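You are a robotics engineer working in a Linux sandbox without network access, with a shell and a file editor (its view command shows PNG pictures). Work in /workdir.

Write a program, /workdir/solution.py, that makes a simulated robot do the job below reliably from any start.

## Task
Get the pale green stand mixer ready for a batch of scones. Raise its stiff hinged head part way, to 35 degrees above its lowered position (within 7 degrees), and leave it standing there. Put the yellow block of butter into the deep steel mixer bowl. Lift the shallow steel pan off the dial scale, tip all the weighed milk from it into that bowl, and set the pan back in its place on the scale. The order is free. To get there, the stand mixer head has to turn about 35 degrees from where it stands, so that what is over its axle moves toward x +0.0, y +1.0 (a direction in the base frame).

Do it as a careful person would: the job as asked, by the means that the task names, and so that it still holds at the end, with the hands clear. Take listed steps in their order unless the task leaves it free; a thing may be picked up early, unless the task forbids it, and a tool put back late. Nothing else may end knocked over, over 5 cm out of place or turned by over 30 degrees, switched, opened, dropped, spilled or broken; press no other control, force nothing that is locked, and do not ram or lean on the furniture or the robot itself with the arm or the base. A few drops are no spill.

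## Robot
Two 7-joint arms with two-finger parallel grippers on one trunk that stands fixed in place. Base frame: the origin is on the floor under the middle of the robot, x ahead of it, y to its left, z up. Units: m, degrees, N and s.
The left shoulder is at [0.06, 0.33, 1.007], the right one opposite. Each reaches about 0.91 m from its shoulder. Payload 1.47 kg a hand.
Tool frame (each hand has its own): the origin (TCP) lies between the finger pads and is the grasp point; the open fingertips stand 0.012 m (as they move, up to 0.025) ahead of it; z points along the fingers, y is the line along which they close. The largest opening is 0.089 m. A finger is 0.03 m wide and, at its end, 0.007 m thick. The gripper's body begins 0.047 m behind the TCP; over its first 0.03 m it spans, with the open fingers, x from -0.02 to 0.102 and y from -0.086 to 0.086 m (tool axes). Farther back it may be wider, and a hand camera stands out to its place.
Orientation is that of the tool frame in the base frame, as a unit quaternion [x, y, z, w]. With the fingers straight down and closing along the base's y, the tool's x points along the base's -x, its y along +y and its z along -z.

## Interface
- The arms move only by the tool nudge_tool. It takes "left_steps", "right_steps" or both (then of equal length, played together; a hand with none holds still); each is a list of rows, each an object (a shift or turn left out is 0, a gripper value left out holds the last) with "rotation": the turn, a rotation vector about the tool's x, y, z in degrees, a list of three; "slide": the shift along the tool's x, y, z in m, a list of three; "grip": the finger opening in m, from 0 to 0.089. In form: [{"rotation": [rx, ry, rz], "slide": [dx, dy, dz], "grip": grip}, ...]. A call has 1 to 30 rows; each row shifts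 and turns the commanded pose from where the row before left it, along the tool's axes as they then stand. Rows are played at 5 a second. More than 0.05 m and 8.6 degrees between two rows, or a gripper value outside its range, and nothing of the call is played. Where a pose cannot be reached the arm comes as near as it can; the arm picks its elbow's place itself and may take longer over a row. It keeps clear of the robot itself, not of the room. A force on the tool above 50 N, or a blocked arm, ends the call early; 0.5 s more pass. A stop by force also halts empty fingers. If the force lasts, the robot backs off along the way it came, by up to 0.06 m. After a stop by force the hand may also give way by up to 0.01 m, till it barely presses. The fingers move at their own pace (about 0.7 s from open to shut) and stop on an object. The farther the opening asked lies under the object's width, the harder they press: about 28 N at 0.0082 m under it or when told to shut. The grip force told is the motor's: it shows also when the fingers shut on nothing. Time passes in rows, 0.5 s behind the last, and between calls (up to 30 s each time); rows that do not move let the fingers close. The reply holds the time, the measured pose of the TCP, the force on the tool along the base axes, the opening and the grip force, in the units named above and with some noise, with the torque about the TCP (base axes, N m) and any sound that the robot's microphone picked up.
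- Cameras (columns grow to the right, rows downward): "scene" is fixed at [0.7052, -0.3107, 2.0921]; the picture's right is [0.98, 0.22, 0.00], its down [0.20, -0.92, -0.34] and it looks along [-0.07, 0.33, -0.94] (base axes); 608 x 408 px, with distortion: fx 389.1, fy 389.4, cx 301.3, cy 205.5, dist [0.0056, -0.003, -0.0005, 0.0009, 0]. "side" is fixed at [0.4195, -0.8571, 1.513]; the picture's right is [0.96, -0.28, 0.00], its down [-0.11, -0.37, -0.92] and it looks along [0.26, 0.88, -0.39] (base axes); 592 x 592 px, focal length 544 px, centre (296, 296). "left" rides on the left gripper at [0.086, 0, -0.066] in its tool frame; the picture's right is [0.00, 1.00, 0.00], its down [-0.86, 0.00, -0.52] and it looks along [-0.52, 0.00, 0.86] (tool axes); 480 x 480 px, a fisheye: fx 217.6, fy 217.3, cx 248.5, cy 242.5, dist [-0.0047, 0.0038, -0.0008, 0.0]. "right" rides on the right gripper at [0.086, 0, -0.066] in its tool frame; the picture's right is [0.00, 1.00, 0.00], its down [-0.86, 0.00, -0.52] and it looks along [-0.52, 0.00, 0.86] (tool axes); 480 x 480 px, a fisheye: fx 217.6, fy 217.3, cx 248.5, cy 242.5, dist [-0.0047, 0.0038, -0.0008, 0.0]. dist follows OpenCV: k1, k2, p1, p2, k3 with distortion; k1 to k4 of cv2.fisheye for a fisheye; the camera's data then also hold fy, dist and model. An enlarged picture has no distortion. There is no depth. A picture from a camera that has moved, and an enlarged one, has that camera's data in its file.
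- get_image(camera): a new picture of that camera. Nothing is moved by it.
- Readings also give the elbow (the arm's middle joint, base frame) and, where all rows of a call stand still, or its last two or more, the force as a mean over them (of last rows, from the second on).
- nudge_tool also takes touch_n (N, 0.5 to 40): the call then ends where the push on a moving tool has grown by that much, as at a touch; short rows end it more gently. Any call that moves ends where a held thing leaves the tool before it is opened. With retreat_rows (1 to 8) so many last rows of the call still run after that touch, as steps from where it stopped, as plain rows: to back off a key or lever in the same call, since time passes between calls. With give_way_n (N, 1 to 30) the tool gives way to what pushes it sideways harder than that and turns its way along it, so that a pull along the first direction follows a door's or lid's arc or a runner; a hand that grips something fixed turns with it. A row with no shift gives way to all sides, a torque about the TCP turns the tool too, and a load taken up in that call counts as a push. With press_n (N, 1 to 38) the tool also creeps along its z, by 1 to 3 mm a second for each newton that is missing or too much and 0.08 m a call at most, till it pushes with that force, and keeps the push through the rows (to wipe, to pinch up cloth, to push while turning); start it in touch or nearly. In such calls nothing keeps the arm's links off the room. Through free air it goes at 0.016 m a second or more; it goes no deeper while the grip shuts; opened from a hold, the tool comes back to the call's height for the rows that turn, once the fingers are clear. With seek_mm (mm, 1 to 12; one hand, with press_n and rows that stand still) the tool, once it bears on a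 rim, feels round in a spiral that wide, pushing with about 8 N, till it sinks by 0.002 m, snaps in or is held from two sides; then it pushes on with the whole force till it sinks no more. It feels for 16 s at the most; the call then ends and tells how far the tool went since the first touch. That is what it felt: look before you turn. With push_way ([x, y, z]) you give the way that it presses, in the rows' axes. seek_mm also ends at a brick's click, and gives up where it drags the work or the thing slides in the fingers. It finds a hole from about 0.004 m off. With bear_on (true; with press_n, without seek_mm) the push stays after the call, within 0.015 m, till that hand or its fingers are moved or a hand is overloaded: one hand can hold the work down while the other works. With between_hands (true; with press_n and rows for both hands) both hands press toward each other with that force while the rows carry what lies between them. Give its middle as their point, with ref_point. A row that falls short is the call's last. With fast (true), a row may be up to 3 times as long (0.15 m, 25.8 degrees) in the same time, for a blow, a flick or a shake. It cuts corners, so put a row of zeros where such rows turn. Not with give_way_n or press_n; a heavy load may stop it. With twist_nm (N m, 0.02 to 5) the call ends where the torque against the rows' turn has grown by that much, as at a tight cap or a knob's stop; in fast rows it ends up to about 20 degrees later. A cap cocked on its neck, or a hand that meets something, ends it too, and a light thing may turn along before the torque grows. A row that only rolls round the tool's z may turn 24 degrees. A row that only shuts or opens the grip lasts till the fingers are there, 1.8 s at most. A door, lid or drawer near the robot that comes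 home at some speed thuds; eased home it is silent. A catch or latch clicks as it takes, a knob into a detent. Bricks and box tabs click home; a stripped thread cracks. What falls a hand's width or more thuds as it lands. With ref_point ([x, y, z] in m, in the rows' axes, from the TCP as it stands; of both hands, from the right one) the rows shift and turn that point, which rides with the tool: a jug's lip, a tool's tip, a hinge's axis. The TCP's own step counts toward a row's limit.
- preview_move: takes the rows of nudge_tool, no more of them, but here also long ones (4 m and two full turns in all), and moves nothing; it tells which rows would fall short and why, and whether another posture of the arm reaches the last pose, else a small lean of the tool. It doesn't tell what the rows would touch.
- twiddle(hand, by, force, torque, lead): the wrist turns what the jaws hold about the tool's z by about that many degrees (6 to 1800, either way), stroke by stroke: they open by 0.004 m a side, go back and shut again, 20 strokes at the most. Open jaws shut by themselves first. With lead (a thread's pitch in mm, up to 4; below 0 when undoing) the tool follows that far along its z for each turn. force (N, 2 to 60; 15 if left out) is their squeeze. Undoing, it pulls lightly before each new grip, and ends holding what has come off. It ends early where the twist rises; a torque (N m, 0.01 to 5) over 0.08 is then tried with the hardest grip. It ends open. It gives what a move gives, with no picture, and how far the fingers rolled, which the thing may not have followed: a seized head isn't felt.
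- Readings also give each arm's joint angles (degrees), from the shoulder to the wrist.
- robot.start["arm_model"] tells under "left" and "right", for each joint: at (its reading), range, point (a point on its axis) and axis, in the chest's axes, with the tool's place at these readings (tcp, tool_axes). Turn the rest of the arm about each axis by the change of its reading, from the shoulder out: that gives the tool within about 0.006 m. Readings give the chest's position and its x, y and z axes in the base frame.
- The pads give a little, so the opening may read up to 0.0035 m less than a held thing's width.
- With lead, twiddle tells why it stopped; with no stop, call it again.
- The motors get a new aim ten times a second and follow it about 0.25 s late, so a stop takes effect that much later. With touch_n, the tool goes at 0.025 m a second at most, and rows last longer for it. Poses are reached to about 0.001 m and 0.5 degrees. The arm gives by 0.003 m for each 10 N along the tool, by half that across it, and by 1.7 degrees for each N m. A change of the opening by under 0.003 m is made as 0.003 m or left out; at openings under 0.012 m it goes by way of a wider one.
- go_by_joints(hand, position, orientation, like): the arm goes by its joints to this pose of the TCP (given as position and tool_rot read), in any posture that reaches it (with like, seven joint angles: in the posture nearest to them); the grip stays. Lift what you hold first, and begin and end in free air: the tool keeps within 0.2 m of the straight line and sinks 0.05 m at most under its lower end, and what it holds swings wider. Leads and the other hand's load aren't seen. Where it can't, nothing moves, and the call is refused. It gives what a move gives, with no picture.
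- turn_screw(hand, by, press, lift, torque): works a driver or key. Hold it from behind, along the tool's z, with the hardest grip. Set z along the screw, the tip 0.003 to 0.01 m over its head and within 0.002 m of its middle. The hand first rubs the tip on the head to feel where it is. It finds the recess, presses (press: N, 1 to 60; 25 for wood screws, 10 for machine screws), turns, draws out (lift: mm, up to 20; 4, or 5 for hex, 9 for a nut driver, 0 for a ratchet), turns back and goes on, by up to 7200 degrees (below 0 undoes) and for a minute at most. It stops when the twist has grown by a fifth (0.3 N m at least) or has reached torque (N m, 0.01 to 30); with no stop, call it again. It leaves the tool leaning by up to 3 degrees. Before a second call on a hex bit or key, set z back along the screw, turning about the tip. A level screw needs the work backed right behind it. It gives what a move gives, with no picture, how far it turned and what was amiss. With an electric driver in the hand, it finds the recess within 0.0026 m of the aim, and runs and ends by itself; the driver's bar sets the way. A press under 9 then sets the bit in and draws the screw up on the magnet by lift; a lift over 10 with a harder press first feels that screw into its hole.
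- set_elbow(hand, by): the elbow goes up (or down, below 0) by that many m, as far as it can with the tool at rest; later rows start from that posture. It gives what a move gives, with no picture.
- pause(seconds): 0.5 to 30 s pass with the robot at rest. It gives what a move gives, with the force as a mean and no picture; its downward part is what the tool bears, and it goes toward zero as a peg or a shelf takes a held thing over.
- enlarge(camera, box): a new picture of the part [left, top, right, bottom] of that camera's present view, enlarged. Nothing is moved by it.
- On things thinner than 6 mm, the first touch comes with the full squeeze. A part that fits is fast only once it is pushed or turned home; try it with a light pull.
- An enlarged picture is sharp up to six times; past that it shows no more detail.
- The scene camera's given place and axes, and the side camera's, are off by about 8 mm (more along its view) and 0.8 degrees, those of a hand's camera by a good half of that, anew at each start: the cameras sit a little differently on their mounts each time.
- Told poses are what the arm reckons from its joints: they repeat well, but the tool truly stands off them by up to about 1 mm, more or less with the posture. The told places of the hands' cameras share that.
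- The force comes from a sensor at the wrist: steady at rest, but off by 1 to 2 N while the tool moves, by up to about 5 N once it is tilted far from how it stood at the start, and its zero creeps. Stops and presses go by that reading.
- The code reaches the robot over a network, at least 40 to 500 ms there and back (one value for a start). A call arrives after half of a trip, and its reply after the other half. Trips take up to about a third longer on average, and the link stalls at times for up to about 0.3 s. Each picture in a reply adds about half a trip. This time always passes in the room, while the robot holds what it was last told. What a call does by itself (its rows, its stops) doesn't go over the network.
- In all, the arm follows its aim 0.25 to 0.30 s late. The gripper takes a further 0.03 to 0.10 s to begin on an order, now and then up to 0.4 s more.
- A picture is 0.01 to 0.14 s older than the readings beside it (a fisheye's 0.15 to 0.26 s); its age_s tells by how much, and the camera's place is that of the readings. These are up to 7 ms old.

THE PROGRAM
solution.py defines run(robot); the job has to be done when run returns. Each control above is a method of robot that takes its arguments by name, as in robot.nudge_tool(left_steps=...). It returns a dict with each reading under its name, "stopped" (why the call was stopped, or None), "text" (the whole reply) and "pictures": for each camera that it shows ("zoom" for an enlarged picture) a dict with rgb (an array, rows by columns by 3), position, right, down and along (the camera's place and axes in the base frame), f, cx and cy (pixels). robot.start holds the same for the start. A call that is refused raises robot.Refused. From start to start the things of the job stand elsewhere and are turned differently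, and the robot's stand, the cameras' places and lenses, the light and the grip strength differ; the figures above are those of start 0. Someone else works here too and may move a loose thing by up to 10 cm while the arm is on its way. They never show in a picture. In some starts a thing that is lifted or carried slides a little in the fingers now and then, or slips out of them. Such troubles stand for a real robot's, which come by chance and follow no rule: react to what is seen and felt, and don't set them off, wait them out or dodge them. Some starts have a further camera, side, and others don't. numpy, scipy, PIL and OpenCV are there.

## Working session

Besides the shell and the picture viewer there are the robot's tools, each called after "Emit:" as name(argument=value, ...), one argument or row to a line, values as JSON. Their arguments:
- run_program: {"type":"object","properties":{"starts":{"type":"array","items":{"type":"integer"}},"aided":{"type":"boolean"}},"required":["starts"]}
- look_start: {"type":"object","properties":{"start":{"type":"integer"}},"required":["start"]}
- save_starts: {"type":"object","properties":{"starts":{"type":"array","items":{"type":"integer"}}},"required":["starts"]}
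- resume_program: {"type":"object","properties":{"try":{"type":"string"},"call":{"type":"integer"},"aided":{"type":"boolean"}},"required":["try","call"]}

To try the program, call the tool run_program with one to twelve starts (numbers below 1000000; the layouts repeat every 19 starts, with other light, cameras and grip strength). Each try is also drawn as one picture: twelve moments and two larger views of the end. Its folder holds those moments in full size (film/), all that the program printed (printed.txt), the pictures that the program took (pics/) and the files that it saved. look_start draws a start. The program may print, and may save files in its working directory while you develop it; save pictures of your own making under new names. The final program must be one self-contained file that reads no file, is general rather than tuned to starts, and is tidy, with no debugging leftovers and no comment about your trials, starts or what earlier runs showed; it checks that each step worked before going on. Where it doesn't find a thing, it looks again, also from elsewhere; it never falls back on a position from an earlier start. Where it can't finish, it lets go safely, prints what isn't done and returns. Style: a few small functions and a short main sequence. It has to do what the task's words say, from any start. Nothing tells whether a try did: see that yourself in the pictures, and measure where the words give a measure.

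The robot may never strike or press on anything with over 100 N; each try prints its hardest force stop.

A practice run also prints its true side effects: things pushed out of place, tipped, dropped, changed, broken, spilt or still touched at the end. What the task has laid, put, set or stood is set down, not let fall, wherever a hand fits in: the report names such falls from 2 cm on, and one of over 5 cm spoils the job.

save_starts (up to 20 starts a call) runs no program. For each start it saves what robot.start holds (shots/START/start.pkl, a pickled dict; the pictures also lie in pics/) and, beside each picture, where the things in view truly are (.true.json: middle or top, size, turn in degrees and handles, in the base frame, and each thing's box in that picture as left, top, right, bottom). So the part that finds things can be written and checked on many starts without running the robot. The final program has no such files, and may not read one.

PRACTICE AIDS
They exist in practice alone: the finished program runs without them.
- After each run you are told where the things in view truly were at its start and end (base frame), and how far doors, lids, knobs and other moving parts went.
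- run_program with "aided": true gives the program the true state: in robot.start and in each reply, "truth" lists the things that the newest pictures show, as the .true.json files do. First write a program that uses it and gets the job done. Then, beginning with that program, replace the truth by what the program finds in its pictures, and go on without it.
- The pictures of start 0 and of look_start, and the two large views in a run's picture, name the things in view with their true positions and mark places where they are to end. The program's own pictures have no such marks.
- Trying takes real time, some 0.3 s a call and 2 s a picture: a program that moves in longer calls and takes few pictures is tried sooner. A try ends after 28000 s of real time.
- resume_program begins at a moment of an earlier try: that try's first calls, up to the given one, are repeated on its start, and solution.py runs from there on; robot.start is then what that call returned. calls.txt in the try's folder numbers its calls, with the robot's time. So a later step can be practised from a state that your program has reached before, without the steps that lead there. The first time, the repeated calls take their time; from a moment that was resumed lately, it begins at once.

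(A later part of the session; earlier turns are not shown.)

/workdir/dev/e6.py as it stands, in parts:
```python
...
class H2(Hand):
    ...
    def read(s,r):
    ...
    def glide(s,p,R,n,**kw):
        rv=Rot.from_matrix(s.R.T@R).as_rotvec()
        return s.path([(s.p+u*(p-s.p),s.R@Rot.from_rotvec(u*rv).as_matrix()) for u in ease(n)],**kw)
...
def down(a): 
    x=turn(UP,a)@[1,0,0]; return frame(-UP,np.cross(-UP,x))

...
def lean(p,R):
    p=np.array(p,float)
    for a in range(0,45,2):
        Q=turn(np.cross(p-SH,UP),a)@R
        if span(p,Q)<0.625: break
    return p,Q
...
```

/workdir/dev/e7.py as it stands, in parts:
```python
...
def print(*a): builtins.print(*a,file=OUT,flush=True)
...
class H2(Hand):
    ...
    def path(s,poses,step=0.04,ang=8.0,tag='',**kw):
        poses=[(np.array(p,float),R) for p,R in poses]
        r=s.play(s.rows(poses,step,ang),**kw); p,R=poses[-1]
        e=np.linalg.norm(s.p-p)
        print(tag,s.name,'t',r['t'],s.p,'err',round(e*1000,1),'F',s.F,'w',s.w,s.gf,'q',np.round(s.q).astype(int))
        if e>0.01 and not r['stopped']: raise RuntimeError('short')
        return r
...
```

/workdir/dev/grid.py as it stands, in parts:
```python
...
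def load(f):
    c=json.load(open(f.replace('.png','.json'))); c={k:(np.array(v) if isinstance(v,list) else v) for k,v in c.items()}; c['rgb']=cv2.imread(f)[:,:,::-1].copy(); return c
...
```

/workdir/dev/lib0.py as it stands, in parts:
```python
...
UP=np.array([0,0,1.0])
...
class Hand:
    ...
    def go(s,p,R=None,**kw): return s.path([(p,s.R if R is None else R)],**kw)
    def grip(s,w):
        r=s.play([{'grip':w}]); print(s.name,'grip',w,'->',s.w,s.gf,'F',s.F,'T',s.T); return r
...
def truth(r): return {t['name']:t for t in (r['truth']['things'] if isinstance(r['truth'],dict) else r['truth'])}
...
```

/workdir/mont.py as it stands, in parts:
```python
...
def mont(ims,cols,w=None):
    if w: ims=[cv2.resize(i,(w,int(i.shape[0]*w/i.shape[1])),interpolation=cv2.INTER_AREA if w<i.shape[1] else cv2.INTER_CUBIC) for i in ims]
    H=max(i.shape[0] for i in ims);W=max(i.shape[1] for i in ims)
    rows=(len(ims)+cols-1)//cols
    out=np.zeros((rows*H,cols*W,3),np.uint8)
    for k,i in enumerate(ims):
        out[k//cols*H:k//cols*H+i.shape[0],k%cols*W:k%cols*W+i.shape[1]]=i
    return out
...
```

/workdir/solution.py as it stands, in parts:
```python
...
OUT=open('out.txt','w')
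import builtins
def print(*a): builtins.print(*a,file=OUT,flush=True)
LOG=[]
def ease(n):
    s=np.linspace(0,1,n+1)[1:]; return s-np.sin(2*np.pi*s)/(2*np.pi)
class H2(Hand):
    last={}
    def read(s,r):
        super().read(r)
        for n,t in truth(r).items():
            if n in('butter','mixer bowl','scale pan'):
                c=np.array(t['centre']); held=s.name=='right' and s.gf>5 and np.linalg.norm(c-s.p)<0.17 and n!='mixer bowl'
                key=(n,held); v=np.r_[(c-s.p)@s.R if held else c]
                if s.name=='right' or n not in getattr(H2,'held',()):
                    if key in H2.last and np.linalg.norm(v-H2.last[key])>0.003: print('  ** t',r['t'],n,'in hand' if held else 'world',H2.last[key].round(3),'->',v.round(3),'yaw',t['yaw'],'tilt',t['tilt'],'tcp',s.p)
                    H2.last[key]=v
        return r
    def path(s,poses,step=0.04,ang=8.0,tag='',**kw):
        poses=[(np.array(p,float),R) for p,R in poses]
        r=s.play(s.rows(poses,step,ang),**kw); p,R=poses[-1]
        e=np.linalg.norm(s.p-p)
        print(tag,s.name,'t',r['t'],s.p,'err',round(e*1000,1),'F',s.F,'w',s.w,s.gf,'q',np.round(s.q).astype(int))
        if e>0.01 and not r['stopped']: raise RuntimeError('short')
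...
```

```bash
cd /workdir; for i in 8 14 15; do echo == $i; grep -v "^{\|grip 0\|left t" runs/008_start$i/out.txt | sed -e 's/  */ /g' | cut -c1-150 | head -14; done; echo; grep -h "\*\*" runs/008_start{0,1,5,7,11,17,18}/out.txt | grep -v "world" | sed -e 's/  */ /g'| cut -c1-140 | head -30
```

```text
== 8
 right t 27.2 [ 0.4203 -0.2999 1.1995] err 0.6 F [-0.1 0. 0. ] w 0.0888 0.0 q [ 39 -19 -25 95 -8 102 -77]
over right t 30.3 [ 0.7155 -0.2975 1.0977] err 1.8 F [-0.3 0.5 -0.5] w 0.0888 0.0 q [ 23 33 -34 59 20 81 -85]
 right t 31.8 [ 0.7144 -0.2978 0.9955] err 0.9 F [-0.2 0.1 -0.1] w 0.0888 0.2 q [ 18 44 -30 53 20 87 -85]
 right t 33.4 [ 0.7155 -0.2978 0.9951] err 1.0 F [0.1 0.4 0.4] w 0.0888 0.1 q [ 18 44 -30 53 20 87 -85]
 right t 37.0 [ 0.715 -0.2978 0.9262] err 0.3 F [ 0.1 0.2 -0.1] w 0.0888 0.0 q [ 22 44 -32 66 22 76 -87]
lift right t 40.9 [ 0.7147 -0.298 0.9275] err 192.5 F [-0.1 0.6 0.2] w 0.0512 2.1 q [ 22 44 -32 66 22 76 -87]
 ** t 45.2 butter world [ 0.718 -0.283 0.918] -> [ 0.516 -0.157 1.129] yaw -159.0 tilt 27 tcp [ 0.5011 -0.1623 1.1591]
 ** t 45.2 mixer bowl world [ 0.524 -0.136 0.975] -> [ 0.499 -0.079 0.971] yaw 80.0 tilt 43 tcp [ 0.5011 -0.1623 1.1591]
bowl right t 45.2 [ 0.5011 -0.1623 1.1591] err 1.0 F [ 0.1 0.3 -2.2] w 0.0508 1.6 q [ 56 2 -36 83 1 95 -1]
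 ** t 47.0 butter world [ 0.516 -0.157 1.129] -> [ 0.482 -0.104 1.049] yaw -151.0 tilt 55 tcp [ 0.4756 -0.1072 1.0997]
 ** t 47.0 mixer bowl world [ 0.499 -0.079 0.971] -> [ 0.4 -0.043 0.982] yaw 42.0 tilt 92 tcp [ 0.4756 -0.1072 1.0997]
bowl right t 47.0 [ 0.4756 -0.1072 1.0997] err 0.9 F [-0.2 0.2 -1.4] w 0.0508 1.6 q [ 60 -1 -31 96 0 85 0]
 ** t 48.1 butter world [ 0.482 -0.104 1.049] -> [ 0.479 -0.108 0.963] yaw -152.0 tilt 62 tcp [ 0.4761 -0.109 1.0214]
 ** t 48.1 mixer bowl world [ 0.4 -0.043 0.982] -> [ 0.159 -0.372 0.105] yaw 81.0 tilt 161 tcp [ 0.4761 -0.109 1.0214]
== 14
 right t 28.8 [ 0.4199 -0.3001 1.2001] err 0.2 F [ 0. -0.3 -0.1] w 0.0889 0.0 q [ 39 -19 -25 95 -8 102 -77]
over right t 30.6 [ 0.4497 -0.3346 1.0958] err 0.2 F [-0.1 -0.6 -0.1] w 0.0889 0.0 q [ 32 -19 -26 113 -8 84 -58]
 right t 32.1 [ 0.4495 -0.3349 0.9969] err 1.0 F [-0.4 -0.3 0. ] w 0.0889 0.0 q [ 32 -19 -30 129 -10 68 -57]
 right t 33.2 [ 0.4502 -0.3342 0.9954] err 0.9 F [-0.2 -0.1 0. ] w 0.0889 0.0 q [ 32 -19 -30 129 -10 68 -57]
 right t 37.0 [ 0.4494 -0.3352 0.9264] err 0.8 F [-0.1 -0.2 0.3] w 0.0889 0.0 q [ 32 -15 -31 137 -9 56 -58]
lift right t 45.0 [ 0.4496 -0.3342 1.1204] err 0.6 F [-0.1 -0.2 -0.1] w 0.0508 0.1 q [ 31 -18 -26 108 -8 89 -58]
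bowl right t 49.1 [ 0.4624 -0.0759 1.161 ] err 1.3 F [ 0.1 -0.4 0.1] w 0.0508 0.1 q [38 3 -6 82 0 96 -1]
 ** t 51.0 mixer bowl world [ 0.501 -0.064 0.975] -> [ 0.525 -0.118 0.975] yaw -4.0 tilt 0 tcp [ 0.463 -0.075 1.0996]
bowl right t 51.0 [ 0.463 -0.075 1.0996] err 0.5 F [-0.2 -0.2 0. ] w 0.0508 0.1 q [38 0 -6 95 0 85 0]
 ** t 52.3 mixer bowl world [ 0.525 -0.118 0.975] -> [ 0.537 -0.123 0.988] yaw 2.0 tilt 24 tcp [ 0.4635 -0.0749 1.0231]
 right t 52.3 [ 0.4635 -0.0749 1.0231] err 3.2 F [-0.4 -0.5 1.7] w 0.0504 0.1 q [ 37 0 -5 108 0 72 0]
 ** t 56.0 mixer bowl world [ 0.537 -0.123 0.988] -> [ 0.518 -0.097 0.989] yaw 13.0 tilt 44 tcp [ 0.4628 -0.0759 0.9537]
STOPPED stopped in row 3 (right hand): the force on the tool changed by as much as was asked; the commanded pose now lies on the row's line, as far al
set right t 56.0 [ 0.4628 -0.0759 0.9537] err 28.7 F [ 0.3 -0.9 -0.1] w 0.0504 0.1 q [ 37 2 -5 117 0 61 0]
== 15
 right t 29.5 [ 0.4204 -0.3005 1.2008] err 1.0 F [-0.2 -0.2 0.4] w 0.0889 0.2 q [ 39 -19 -25 95 -8 102 -77]
over right t 31.7 [ 0.5055 -0.3355 1.0956] err 0.7 F [0.1 0.1 0.8] w 0.0889 0.0 q [ 30 -7 -29 102 -3 84 -46]
 right t 33.3 [ 0.5061 -0.3344 0.9963] err 0.8 F [ 0.2 -0.3 1.1] w 0.0889 0.1 q [ 29 -6 -28 118 -3 67 -46]
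 right t 34.5 [ 0.5065 -0.3357 0.9952] err 1.1 F [0.4 0.2 0.4] w 0.0889 0.0 q [ 29 -6 -29 118 -3 67 -46]
 right t 38.2 [ 0.5049 -0.3351 0.9257] err 1.1 F [0.4 0.1 0.8] w 0.0889 0.1 q [ 28 -2 -29 126 -1 55 -48]
lift right t 43.0 [ 0.5051 -0.3352 0.9265] err 193.5 F [ 0. -0.1 0.7] w 0.0511 2.2 q [ 28 -2 -29 126 -2 56 -48]
 ** t 47.6 butter world [ 0.516 -0.324 0.918] -> [ 0.487 -0.091 1.103] yaw -153.0 tilt 79 tcp [ 0.5028 -0.0789 1.1602]
 ** t 47.6 mixer bowl world [ 0.537 -0.08 0.975] -> [ 0.505 -0.009 0.975] yaw -64.0 tilt 0 tcp [ 0.5028 -0.0789 1.1602]
bowl right t 47.6 [ 0.5028 -0.0789 1.1602] err 0.4 F [ 0.1 0.1 -1.1] w 0.0514 2.6 q [ 39 10 -11 73 2 97 -1]
 ** t 49.4 butter world [ 0.487 -0.091 1.103] -> [ 0.471 -0.014 1.04 ] yaw -142.0 tilt 65 tcp [ 0.4785 -0.007 1.1001]
 ** t 49.4 mixer bowl world [ 0.505 -0.009 0.975] -> [ 0.511 -0.015 0.977] yaw -66.0 tilt 6 tcp [ 0.4785 -0.007 1.1001]
bowl right t 49.4 [ 0.4785 -0.007 1.1001] err 0.6 F [ 0.1 -0.1 -1.8] w 0.0504 3.1 q [44 11 -7 81 1 88 -1]
 ** t 51.0 butter world [ 0.471 -0.014 1.04 ] -> [ 0.47 -0.014 0.96 ] yaw -142.0 tilt 67 tcp [ 0.4788 -0.0071 1.02 ]
 ** t 51.0 mixer bowl world [ 0.511 -0.015 0.977] -> [ 0.505 -0.01 0.975] yaw -66.0 tilt 0 tcp [ 0.4788 -0.0071 1.02 ]

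 ** t 89.7 scale pan in hand [-0.006 0.084 0.102] -> [-0.005 0.086 0.1 ] yaw 176.0 tilt 66 tcp [ 0.432 -0.0526 1.2624]
 ** t 49.4 butter in hand [ 0.015 -0.001 0.008] -> [ 0.015 -0. 0.015] yaw -153.0 tilt 3 tcp [ 0.5026 -0.0972 1.1596]
 ** t 76.0 scale pan in hand [-0.003 0.083 0.101] -> [-0.006 0.081 0.103] yaw 177.0 tilt 2 tcp [ 0.7583 -0.1545 1.2034]
 ** t 86.2 scale pan in hand [-0.005 0.083 0.103] -> [-0.004 0.089 0.102] yaw 175.0 tilt 5 tcp [ 0.3982 -0.2915 1.1412]
 ** t 93.2 scale pan in hand [-0.004 0.089 0.102] -> [0.005 0.094 0.1 ] yaw 178.0 tilt 59 tcp [ 0.4089 -0.1678 1.2627]
 ** t 100.6 scale pan in hand [0.005 0.094 0.1 ] -> [0.002 0.092 0.102] yaw 178.0 tilt 9 tcp [ 0.3973 -0.2951 1.1942]
 ** t 108.7 scale pan in hand [0.002 0.091 0.102] -> [-0.002 0.091 0.102] yaw 176.0 tilt 8 tcp [ 0.759 -0.1542 1.1634]
 ** t 92.8 scale pan in hand [-0.007 0.084 0.101] -> [-0.005 0.086 0.1 ] yaw 176.0 tilt 66 tcp [ 0.4 -0.0963 1.2624]
 ** t 100.4 scale pan in hand [0.004 0.089 0.1 ] -> [0.011 0.089 0.1 ] yaw 141.0 tilt 4 tcp [ 0.4127 -0.1252 1.1943]
 ** t 98.2 scale pan in hand [-0.007 0.083 0.102] -> [-0.006 0.085 0.1 ] yaw 176.0 tilt 67 tcp [ 0.3845 -0.1038 1.2623]
```

```bash
cd /workdir; for i in 8 14 15 1 0; do echo == $i; grep -A5 "grip 0.0595" runs/008_start$i/out.txt | sed -e 's/  */ /g' | cut -c1-330 ; done; grep -h "grip 0.0505" runs/008_start*/out.txt | cut -c1-36 | tr '\n' ';'
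```

```text
== 8
right grip 0.0595 -> 0.0601 0.1 F [0.4 0.3 0.2] T [-0.04 0.05 0. ]
STOPPED stopped in row 1 (right hand): the held thing left the tool; the commanded pose is now the measured one
right grip 0.0535 -> 0.0561 0.0 F [-0.1 0. 0.2] T [ 0. -0.01 0. ]
right grip 0.0505 -> 0.0508 8.9 F [0.3 0. 0.1] T [-0.03 0. -0.01]
STOPPED stopped in row 2 (right hand): the held thing left the tool; the commanded pose is now the measured one
lift right t 40.9 [ 0.7147 -0.298 0.9275] err 192.5 F [-0.1 0.6 0.2] w 0.0512 2.1 q [ 22 44 -32 66 22 76 -87]
== 14
right grip 0.0595 -> 0.0598 0.0 F [-0.1 -0.1 0.1] T [ 0.01 -0.02 0.01]
STOPPED stopped in row 1 (right hand): the held thing left the tool; the commanded pose is now the measured one
right grip 0.0535 -> 0.0536 0.0 F [ 0. -0.2 -0.1] T [0.03 0. 0.01]
STOPPED stopped in row 1 (right hand): the held thing left the tool; the commanded pose is now the measured one
right grip 0.0505 -> 0.0508 0.0 F [-0.1 -0.3 0.1] T [ 0.04 -0.02 0.01]
lift right t 45.0 [ 0.4496 -0.3342 1.1204] err 0.6 F [-0.1 -0.2 -0.1] w 0.0508 0.1 q [ 31 -18 -26 108 -8 89 -58]
== 15
right grip 0.0595 -> 0.0598 0.0 F [ 0.2 -0.3 0.6] T [ 0.04 0.04 -0.01]
STOPPED stopped in row 1 (right hand): the held thing left the tool; the commanded pose is now the measured one
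right grip 0.0535 -> 0.0536 0.1 F [0.1 0.1 0.4] T [-0.02 0.02 0. ]
right grip 0.0505 -> 0.0504 9.3 F [-0.4 0.3 1.4] T [-0.12 0.15 -0.02]
STOPPED stopped in row 1 (right hand): the held thing left the tool; the commanded pose is now the measured one
lift right t 43.0 [ 0.5051 -0.3352 0.9265] err 193.5 F [ 0. -0.1 0.7] w 0.0511 2.2 q [ 28 -2 -29 126 -2 56 -48]
== 1
right grip 0.0595 -> 0.06 0.2 F [-0.2 -0.1 -0.1] T [ 0. -0.03 0. ]
right grip 0.0535 -> 0.0532 3.5 F [-0.2 0. 0.4] T [ 0. -0.03 -0.01]
right grip 0.0505 -> 0.052 7.7 F [-0.3 0.1 2.4] T [-0.02 -0.04 -0.01]
lift right t 44.6 [ 0.7038 -0.3909 1.1195] err 1.1 F [-0.1 0.1 -2. ] w 0.052 6.7 q [ 16 33 -37 55 21 86 -36]
 ** t 49.4 butter in hand [ 0.015 -0.001 0.008] -> [ 0.015 -0. 0.015] yaw -153.0 tilt 3 tcp [ 0.5026 -0.0972 1.1596]
bowl right t 49.4 [ 0.5026 -0.0972 1.1596] err 1.0 F [-0.2 0.2 -2.1] w 0.052 6.7 q [ 54 9 -30 76 4 96 -3]
== 0
right grip 0.0595 -> 0.0601 0.1 F [ 0.2 -0.1 -0.4] T [0.01 0.02 0. ]
right grip 0.0535 -> 0.0536 2.1 F [0. 0.2 0.2] T [0.01 0.02 0. ]
right grip 0.0505 -> 0.0521 5.9 F [0.1 0.1 0.2] T [-0.05 0.03 0.01]
lift right t 43.3 [ 0.7132 -0.3219 1.1201] err 0.1 F [ 0.4 0.1 -2.4] w 0.0521 6.4 q [ 22 31 -35 58 20 82 -40]
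bowl right t 48.0 [0.5271 0.0141 1.1581] err 2.1 F [ 0.1 -0.4 -2. ] w 0.0521 6.1 q [ 57 23 -31 59 12 95 -6]
bowl right t 49.7 [0.5274 0.0141 1.1001] err 0.6 F [ 0.6 0.2 -1.9] w 0.0521 6.0 q [ 56 26 -30 64 13 93 -7]
right grip 0.0505 -> 0.0521 5.9 F [0;right grip 0.0505 -> 0.052 7.7 F [-0;right grip 0.0505 -> 0.0512 2.6 F [0;right grip 0.0505 -> 0.0508 0.0 F [-;right grip 0.0505 -> 0.0504 9.3 F [-;right grip 0.0505 -> 0.0521 4.0 F [-;right grip 0.0505 -> 0.0515 4.8 F [0;right grip 0.0505 -> 0.052 3.8 F [-0;right grip 0.0505 -> 0.0515 2.3 F [ ;right grip 0.0505 -> 0.0508 8.9 F [0;
```

```bash
cd /workdir; for i in 0 1 5 7 11 17 18; do echo == $i; grep -A6 "grip 0.0595" runs/008_start$i/out.txt | grep -v "\*\*"| sed -e 's/  */ /g; s/ q .*//; s/ T .*//; s/right//' | cut -c1-100 | head -5 | tr '\n' '|'; echo; grep "^set" -A1 runs/008_start$i/out.txt | sed -e 's/  */ /g; s/ q .*//; s/.*centre/c/' | tr '\n' '|'; echo; done; python3 - <<'E'
import pickle,cv2,sys
sys.path.insert(0,'/workdir'); from mont import mont
ims=[]
for i in (0,8,14,15):
    for e in pickle.load(open(f'runs/008_start{i}/log.pkl','rb')):
        if e['tag']=='Rheld0': ims.append(cv2.resize(e['cam']['rgb'][200:420,130:370,::-1],None,fx=1.7,fy=1.7,interpolation=cv2.INTER_CUBIC)); print(e['truth']['butter'],e['keys'])
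cv2.imwrite('v/a.png',mont(ims,4))
E
```

```text
== 0
 grip 0.0595 -> 0.0601 0.1 F [ 0.2 -0.1 -0.4]| grip 0.0535 -> 0.0536 2.1 F [0. 0.2 0.2]| grip 0.0505 -> 0.0521 5.9 F [0.1 0.1 0.2]|lift  t 43.3 [ 0.7132 -0.3219 1.1201] err 0.1 F [ 0.4 0.1 -2.4] w 0.0521 6.4|bowl  t 48.0 [0.5271 0.0141 1.1581] err 2.1 F [ 0.1 -0.4 -2. ] w 0.0521 6.1|
set right t 54.8 [0.528 0.0137 0.9508] err 25.8 F [-0.8 -0.2 -1.8] w 0.0521 6.4|c': [0.542, 0.024, 0.941], 'size': [0.1, 0.055, 0.036], 'yaw': 36.0, 'tilt': 6, 'foot_top_z': [0.918, 0.965]}|
== 1
 grip 0.0595 -> 0.06 0.2 F [-0.2 -0.1 -0.1]| grip 0.0535 -> 0.0532 3.5 F [-0.2 0. 0.4]| grip 0.0505 -> 0.052 7.7 F [-0.3 0.1 2.4]|lift  t 44.6 [ 0.7038 -0.3909 1.1195] err 1.1 F [-0.1 0.1 -2. ] w 0.052 6.7|bowl  t 49.4 [ 0.5026 -0.0972 1.1596] err 1.0 F [-0.2 0.2 -2.1] w 0.052 6.7|
set right t 56.1 [ 0.5039 -0.0978 0.9572] err 32.2 F [-0.8 0. -2. ] w 0.0517 7.1|c': [0.518, -0.09, 0.942], 'size': [0.1, 0.055, 0.036], 'yaw': -152.0, 'tilt': 6, 'foot_top_z': [0.919, 0.966]}|
== 5
 grip 0.0595 -> 0.0598 0.0 F [-0.2 0. 0. ]|STOPPED stopped in row 1 ( hand): the held thing left the tool; the commanded pose is now the measur| grip 0.0535 -> 0.0537 0.0 F [-0.1 0.1 0.1]| grip 0.0505 -> 0.052 3.8 F [-0.2 0.2 0.5]|lift  t 48.3 [ 0.4777 -0.3256 1.1197] err 0.6 F [-0.2 0. -2.3] w 0.052 3.4|
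set right t 60.3 [ 0.5616 -0.0892 0.9505] err 25.5 F [-0.2 0.6 -1.5] w 0.052 4.5|c': [0.576, -0.082, 0.941], 'size': [0.1, 0.055, 0.036], 'yaw': 26.0, 'tilt': 7, 'foot_top_z': [0.917, 0.965]}|
== 7
 grip 0.0595 -> 0.0602 0.1 F [ 0.6 -0.3 -0.1]|STOPPED stopped in row 1 ( hand): the held thing left the tool; the commanded pose is now the measur| grip 0.0535 -> 0.0538 0.0 F [ 0.4 -0.5 -0.1]| grip 0.0505 -> 0.0515 2.3 F [ 0.5 -0.6 0.3]|lift  t 44.0 [ 0.4394 -0.2839 1.1202] err 0.5 F [ 0.2 -0.4 -2. ] w 0.0515 2.7|
set right t 55.3 [ 0.4967 -0.028 0.9534] err 28.4 F [ 0.1 -0.3 -2.2] w 0.0515 2.0|c': [0.51, -0.019, 0.942], 'size': [0.1, 0.055, 0.036], 'yaw': 34.0, 'tilt': 7, 'foot_top_z': [0.918, 0.966]}|
== 11
 grip 0.0595 -> 0.0602 0.1 F [ 0.5 -0.1 0.2]|STOPPED stopped in row 1 ( hand): the held thing left the tool; the commanded pose is now the measur| grip 0.0535 -> 0.0557 0.1 F [0.3 0.1 0.3]| grip 0.0505 -> 0.0512 2.6 F [0.2 0. 0.8]|lift  t 46.4 [ 0.359 -0.1191 1.1198] err 0.5 F [ 0.4 -0.2 -2. ] w 0.0512 2.8|
set right t 57.0 [0.5208 0.0665 0.9552] err 30.2 F [ 0.3 0. -2. ] w 0.0512 2.8|c': [0.533, 0.076, 0.941], 'size': [0.1, 0.055, 0.036], 'yaw': -139.0, 'tilt': 8, 'foot_top_z': [0.916, 0.966]}|
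== 17
 grip 0.0595 -> 0.0601 0.0 F [0. 0.3 0. ]|STOPPED stopped in row 1 ( hand): the held thing left the tool; the commanded pose is now the measur| grip 0.0535 -> 0.0555 0.0 F [ 0.1 -0.1 -0.1]| grip 0.0505 -> 0.0521 4.0 F [-0.2 -0.3 0.4]|lift  t 47.6 [ 0.4823 -0.1999 1.1194] err 0.8 F [ 0.1 0.1 -2.2] w 0.0521 4.1|
set right t 59.2 [0.5094 0.01 0.9508] err 25.8 F [ 0.1 0.3 -2.1] w 0.0521 4.1|c': [0.522, 0.02, 0.942], 'size': [0.1, 0.055, 0.036], 'yaw': -143.0, 'tilt': 7, 'foot_top_z': [0.918, 0.966]}|
== 18
 grip 0.0595 -> 0.06 0.2 F [0. 0.2 0.1]|STOPPED stopped in row 1 ( hand): the held thing left the tool; the commanded pose is now the measur| grip 0.0535 -> 0.0536 0.0 F [-0.1 0.1 0.1]| grip 0.0505 -> 0.0515 4.8 F [0.4 0.3 1.2]|lift  t 47.9 [ 0.5062 -0.2071 1.1193] err 0.7 F [-0.2 0. -1.8] w 0.0515 4.3|
set right t 59.9 [ 0.4809 -0.0367 0.9501] err 25.1 F [ 0. 0.1 -1.9] w 0.0515 5.0|c': [0.494, -0.027, 0.941], 'size': [0.1, 0.055, 0.036], 'yaw': -145.0, 'tilt': 6, 'foot_top_z': [0.918, 0.965]}|
{'name': 'butter', 'centre': [0.726, -0.314, 0.918], 'size': [0.1, 0.055, 0.036], 'yaw': 32.0, 'tilt': 0, 'foot_top_z': [0.9, 0.936]} ['stopped', 'text', 'taken', 'truth', 'pictures']
{'name': 'butter', 'centre': [0.718, -0.283, 0.918], 'size': [0.1, 0.055, 0.036], 'yaw': -101.0, 'tilt': 0, 'foot_top_z': [0.9, 0.936]} ['stopped', 'text', 'taken', 'truth', 'pictures']
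{'name': 'butter', 'centre': [0.456, -0.321, 0.918], 'size': [0.1, 0.055, 0.036], 'yaw': -115.0, 'tilt': 0, 'foot_top_z': [0.9, 0.936]} ['stopped', 'text', 'taken', 'truth', 'pictures']
{'name': 'butter', 'centre': [0.516, -0.324, 0.918], 'size': [0.1, 0.055, 0.036], 'yaw': -132.0, 'tilt': 0, 'foot_top_z': [0.9, 0.936]} ['stopped', 'text', 'taken', 'truth', 'pictures']
```

View /workdir/v/a.png

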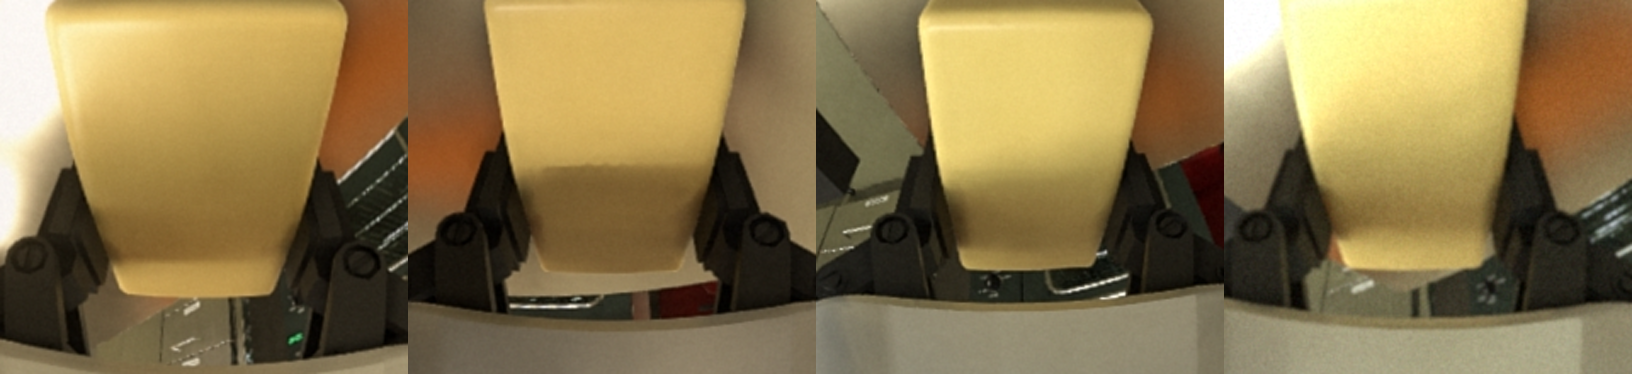

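```bash
cd /workdir; python3 - <<'E'
s=open('dev/e6.py').read()
s=s[:s.index('def run')]+'''
import builtins
def print(*a): pass
def run(robot):
    R=H2(robot,'right')
    b=truth(R.r)['butter']; c=np.array(b['centre']); a=(b['yaw']+70)%180-70
    rng=np.random.default_rng(int(c[0]*1000)); out=open('out.txt','w')
    R.go([0.42,-0.3,1.2],down(90))
    Rg=down(a); G=c-0.015*Rg[:,0]+[0,0,0.008]
    R.path([((R.p+G+0.12*UP)/2,down((90+a)/2)),lean(G+0.12*UP,Rg),(G+0.04*UP,Rg)])
    for k in range(6):
        b=truth(R.r)['butter']; c=np.array(b['centre']); a=(b['yaw']+70)%180-70
        da,dy=(rng.uniform(-3,3),rng.uniform(-.003,.003)) if k%2 else (0,0)
        Rg=down(a+da); G=c-0.015*Rg[:,0]+dy*Rg[:,1]+[0,0,0.008]
        R.go(G,Rg)
        line='da %4.1f dy %4.1f: '%(da,dy*1000)
        for w in (0.063,0.060,0.057,0.054,0.0509):
            r=R.grip(w); line+='%.1f/%.1f%s '%(R.w*1000,R.gf,'!' if r['stopped'] else '')
        r=R.glide(G+0.03*UP,Rg,5); line+='up %.1f/%.1f%s '%(R.w*1000,R.gf,'!' if r['stopped'] else '')+'tilt %d'%truth(R.r)['butter']['tilt']
        R.glide(G,Rg,5); R.grip(0.07)
        builtins.print(line,file=out,flush=True)
'''
open('dev/e8.py','w').write(s)
E
cat dev/lib0.py dev/e8.py > solution.py
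```

```text
(no output)
```

Emit:
run_program(
  starts=[14,8,15,7],
  aided=true,
)

```text
start 14: the program ran to its end; ended at 76 s after 56 calls; force stops 0; side effects: none; picture: runs/009_start14/film.png
truly, at the start (base frame, m): stand mixer head middle [0.544, 0.33, 1.186], turned to -0.0 degrees (shut 0.0, open 50.0); butter middle [0.456, -0.321, 0.918], turned -115.0 degrees; mixer bowl middle [0.501, -0.064, 0.975], turned -3.0 degrees; scale pan middle [0.872, -0.038, 1.147], turned -180.0 degrees; stand mixer speed dial middle [0.617, 0.405, 1.189], turned to 0.0 degrees (shut 0.0, open 120.0); stand mixer beater middle [0.545, 0.25, 1.032], turned to 0.0 degrees (shut 0.0, open 180.0); stand mixer middle [0.545, 0.32, 1.013], turned 0.0 degrees
truly, at the end (base frame, m): stand mixer head middle [0.544, 0.33, 1.186], turned to -0.0 degrees (shut 0.0, open 50.0); butter middle [0.456, -0.32, 0.918], turned -114.0 degrees; mixer bowl middle [0.501, -0.064, 0.975], turned -3.0 degrees; scale pan middle [0.872, -0.038, 1.147], turned -180.0 degrees; stand mixer speed dial middle [0.617, 0.405, 1.189], turned to 0.0 degrees (shut 0.0, open 120.0); stand mixer beater middle [0.545, 0.25, 1.032], turned to 0.0 degrees (shut 0.0, open 180.0); stand mixer middle [0.545, 0.32, 1.013], turned 0.0 degrees
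truly, parts that move: stand mixer head turns from 0 (shut) to 50 (open) degrees: -0 at the start, -0 to -0 on the way, -0 at the end; stand mixer speed dial turns from 0 (shut) to 120 (open) degrees: 0 at the start, 0 to 0 on the way, 0 at the end; stand mixer beater turns from 0 (shut) to 180 (open) degrees: 0 at the start, 0 to 0 on the way, 0 at the end

start 8: the program ran to its end; ended at 70 s after 56 calls; force stops 0; side effects: none; picture: runs/009_start8/film.png
truly, at the start (base frame, m): stand mixer head middle [0.544, 0.28, 1.186], turned to -0.0 degrees (shut 0.0, open 50.0); butter middle [0.718, -0.283, 0.918], turned -101.0 degrees; mixer bowl middle [0.524, -0.136, 0.975], turned 87.0 degrees; scale pan middle [0.872, -0.088, 1.147], turned -180.0 degrees; stand mixer speed dial middle [0.617, 0.355, 1.189], turned to 0.0 degrees (shut 0.0, open 120.0); stand mixer beater middle [0.545, 0.2, 1.032], turned to 0.0 degrees (shut 0.0, open 180.0); stand mixer middle [0.545, 0.27, 1.013], turned 0.0 degrees
truly, at the end (base frame, m): stand mixer head middle [0.544, 0.28, 1.186], turned to -0.0 degrees (shut 0.0, open 50.0); butter middle [0.719, -0.282, 0.918], turned -99.0 degrees; mixer bowl middle [0.524, -0.136, 0.975], turned 87.0 degrees; scale pan middle [0.872, -0.088, 1.147], turned -180.0 degrees; dial scale middle [0.851, -0.067, 0.998], turned -135.0 degrees; stand mixer speed dial middle [0.617, 0.355, 1.189], turned to 0.0 degrees (shut 0.0, open 120.0); stand mixer beater middle [0.545, 0.2, 1.032], turned to 0.0 degrees (shut 0.0, open 180.0); dial scale cradle middle [0.872, -0.088, 1.12], slid to 0.0004 (shut -0.002, open 0.016); stand mixer middle [0.545, 0.27, 1.013], turned 0.0 degrees
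truly, parts that move: stand mixer head turns from 0 (shut) to 50 (open) degrees: -0 at the start, -0 to -0 on the way, -0 at the end; stand mixer speed dial turns from 0 (shut) to 120 (open) degrees: 0 at the start, 0 to 0 on the way, 0 at the end; stand mixer beater turns from 0 (shut) to 180 (open) degrees: 0 at the start, 0 to 0 on the way, 0 at the end; dial scale cradle slides from -2 (shut) to 16 (open) mm: 0.4 at the start, 0.4 to 0.4 on the way, 0.4 at the end

start 15: the program ran to its end; ended at 76 s after 56 calls; force stops 0; side effects: none; picture: runs/009_start15/film.png
truly, at the start (base frame, m): stand mixer head middle [0.544, 0.28, 1.186], turned to -0.0 degrees (shut 0.0, open 50.0); butter middle [0.516, -0.324, 0.918], turned -132.0 degrees; mixer bowl middle [0.537, -0.08, 0.975], turned -41.0 degrees; scale pan middle [0.872, -0.088, 1.147], turned -180.0 degrees; stand mixer speed dial middle [0.617, 0.355, 1.189], turned to 0.0 degrees (shut 0.0, open 120.0); stand mixer beater middle [0.545, 0.2, 1.032], turned to 0.0 degrees (shut 0.0, open 180.0); stand mixer middle [0.545, 0.27, 1.013], turned 0.0 degrees
truly, at the end (base frame, m): stand mixer head middle [0.544, 0.28, 1.186], turned to -0.0 degrees (shut 0.0, open 50.0); butter middle [0.517, -0.326, 0.918], turned -137.0 degrees; mixer bowl middle [0.537, -0.08, 0.975], turned -41.0 degrees; scale pan middle [0.872, -0.088, 1.147], turned -180.0 degrees; stand mixer speed dial middle [0.617, 0.355, 1.189], turned to 0.0 degrees (shut 0.0, open 120.0); stand mixer beater middle [0.545, 0.2, 1.032], turned to 0.0 degrees (shut 0.0, open 180.0); stand mixer middle [0.545, 0.27, 1.013], turned 0.0 degrees; dial scale needle middle [0.791, -0.008, 1.007], turned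 to 9.0 degrees (shut -60.0, open 380.0); dial scale middle [0.851, -0.067, 0.998], turned -135.0 degrees
truly, parts that move: stand mixer head turns from 0 (shut) to 50 (open) degrees: -0 at the start, -0 to -0 on the way, -0 at the end; stand mixer speed dial turns from 0 (shut) to 120 (open) degrees: 0 at the start, 0 to 0 on the way, 0 at the end; stand mixer beater turns from 0 (shut) to 180 (open) degrees: 0 at the start, 0 to 0 on the way, 0 at the end; dial scale needle turns from -60 (shut) to 380 (open) degrees: 9 at the start, 9 to 9 on the way, 9 at the end

start 7: the program ran to its end; ended at 70 s after 56 calls; force stops 0; side effects: none; picture: runs/009_start7/film.png
truly, at the start (base frame, m): stand mixer head middle [0.544, 0.38, 1.186], turned to -0.0 degrees (shut 0.0, open 50.0); butter middle [0.445, -0.27, 0.918], turned 70.0 degrees; mixer bowl middle [0.534, -0.013, 0.975], turned 8.0 degrees; scale pan middle [0.872, 0.012, 1.147], turned -180.0 degrees; stand mixer beater middle [0.545, 0.3, 1.032], turned to 0.0 degrees (shut 0.0, open 180.0); stand mixer speed dial middle [0.617, 0.455, 1.189], turned to 0.0 degrees (shut 0.0, open 120.0); stand mixer middle [0.545, 0.37, 1.013], turned 0.0 degrees
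truly, at the end (base frame, m): stand mixer head middle [0.544, 0.38, 1.186], turned to -0.0 degrees (shut 0.0, open 50.0); butter middle [0.441, -0.268, 0.918], turned 71.0 degrees; mixer bowl middle [0.534, -0.013, 0.975], turned 8.0 degrees; scale pan middle [0.872, 0.012, 1.147], turned -180.0 degrees; stand mixer beater middle [0.545, 0.3, 1.032], turned to 0.0 degrees (shut 0.0, open 180.0); stand mixer speed dial middle [0.617, 0.455, 1.189], turned to 0.0 degrees (shut 0.0, open 120.0); stand mixer middle [0.545, 0.37, 1.013], turned 0.0 degrees
truly, parts that move: stand mixer head turns from 0 (shut) to 50 (open) degrees: -0 at the start, -0 to -0 on the way, -0 at the end; stand mixer beater turns from 0 (shut) to 180 (open) degrees: 0 at the start, 0 to 0 on the way, 0 at the end; stand mixer speed dial turns from 0 (shut) to 120 (open) degrees: 0 at the start, 0 to 0 on the way, 0 at the end
```

```bash
cd /workdir; tail -n 10 runs/009*/out.txt
```

```text
==> runs/009_start14/out.txt <==
da  0.0 dy  0.0: 62.6/0.0 59.8/0.1 56.7/0.1 54.2/1.9 52.8/4.9 up 52.5/4.8 tilt 2
da -0.2 dy -0.3: 62.3/0.1 59.5/0.1 56.3/0.5 53.9/1.5 52.5/5.7 up 52.2/5.4 tilt 0
da  0.0 dy  0.0: 63.3/0.1 59.8/0.0 57.0/0.1 54.2/0.7 52.5/5.5 up 52.5/4.5 tilt 1
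da -2.3 dy  1.5: 63.3/0.0 60.5/0.0 57.0/0.1 56.7/0.0 52.2/2.8 up 52.2/2.5 tilt 0
da  0.0 dy  0.0: 62.6/0.0 59.5/0.1 56.7/0.1 53.9/0.1 52.2/3.0 up 52.2/2.6 tilt 0
da  2.8 dy -2.5: 62.6/0.1 59.8/0.0 57.0/0.3 54.2/0.7 52.2/4.4 up 51.4/3.5 tilt 0

==> runs/009_start15/out.txt <==
da  0.0 dy  0.0: 62.6/0.0 59.8/0.1 56.7/0.0 54.2/1.0 52.5/6.0 up 52.2/5.6 tilt 0
da -2.5 dy  0.9: 62.6/0.1 59.8/0.0 57.0/0.7 54.2/3.9 52.5/6.9 up 52.2/5.6 tilt 1
da  0.0 dy  0.0: 63.3/0.1 59.8/0.2 57.0/0.0 54.2/0.5 52.5/4.7 up 52.5/4.6 tilt 0
da -2.8 dy -0.3: 63.3/0.0 60.5/0.1 57.0/0.1 53.9/3.9 52.5/7.9 up 52.2/6.4 tilt 0
da  0.0 dy  0.0: 62.6/0.0 59.5/0.0 56.7/0.2 54.2/1.0 52.2/6.6 up 52.2/6.3 tilt 0
da  1.2 dy -1.3: 62.6/0.2 59.8/0.0 56.7/0.2 53.6/3.4 52.5/7.1 up 52.2/5.8 tilt 0

==> runs/009_start7/out.txt <==
da  0.0 dy  0.0: 62.7/0.0 60.2/0.0 57.0/0.0 54.4/1.1 52.8/4.0 up 52.8/3.9 tilt 0
da  0.2 dy -2.9: 62.7/0.0 59.5/0.4 57.0/0.8 54.4/0.8 52.5/4.7 up 52.5/5.2 tilt 0
da  0.0 dy  0.0: 63.4/0.0 60.5/0.1 57.3/0.1 54.7/1.3 52.5/4.9 up 52.5/4.7 tilt 1
da  1.3 dy -0.1: 63.7/0.1 60.5/0.1 56.3/0.1 54.1/1.8 52.8/4.6 up 52.8/4.2 tilt 0
da  0.0 dy  0.0: 62.4/0.1 59.5/0.1 56.3/0.2 54.1/1.8 52.8/4.0 up 52.8/3.7 tilt 0
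da -0.0 dy  0.8: 62.4/0.1 59.5/0.2 56.3/0.0 54.1/0.8 52.8/3.9 up 52.8/4.2 tilt 0

==> runs/009_start8/out.txt <==
da  0.0 dy  0.0: 62.8/0.1 60.1/0.1 56.7/0.0 54.4/0.8 52.5/4.6 up 52.5/4.1 tilt 0
da  2.0 dy -0.5: 63.2/0.0 60.5/0.1 56.5/0.0 54.4/1.9 52.7/6.0 up 52.5/4.6 tilt 1
da  0.0 dy  0.0: 63.2/0.0 60.1/0.1 57.1/0.1 54.4/0.9 52.7/4.8 up 52.5/4.4 tilt 1
da  0.1 dy  2.3: 62.4/0.1 59.6/0.0 56.5/0.3 54.0/1.2 52.5/5.6 up 52.1/5.4 tilt 0
da  0.0 dy  0.0: 63.2/0.1 60.1/0.0 57.1/0.1 53.1/3.6 52.5/6.3 up 52.5/5.5 tilt 1
da -0.1 dy -0.9: 63.2/0.0 60.1/0.0 57.1/0.2 54.4/1.0 52.5/5.2 up 52.5/4.6 tilt 0
```

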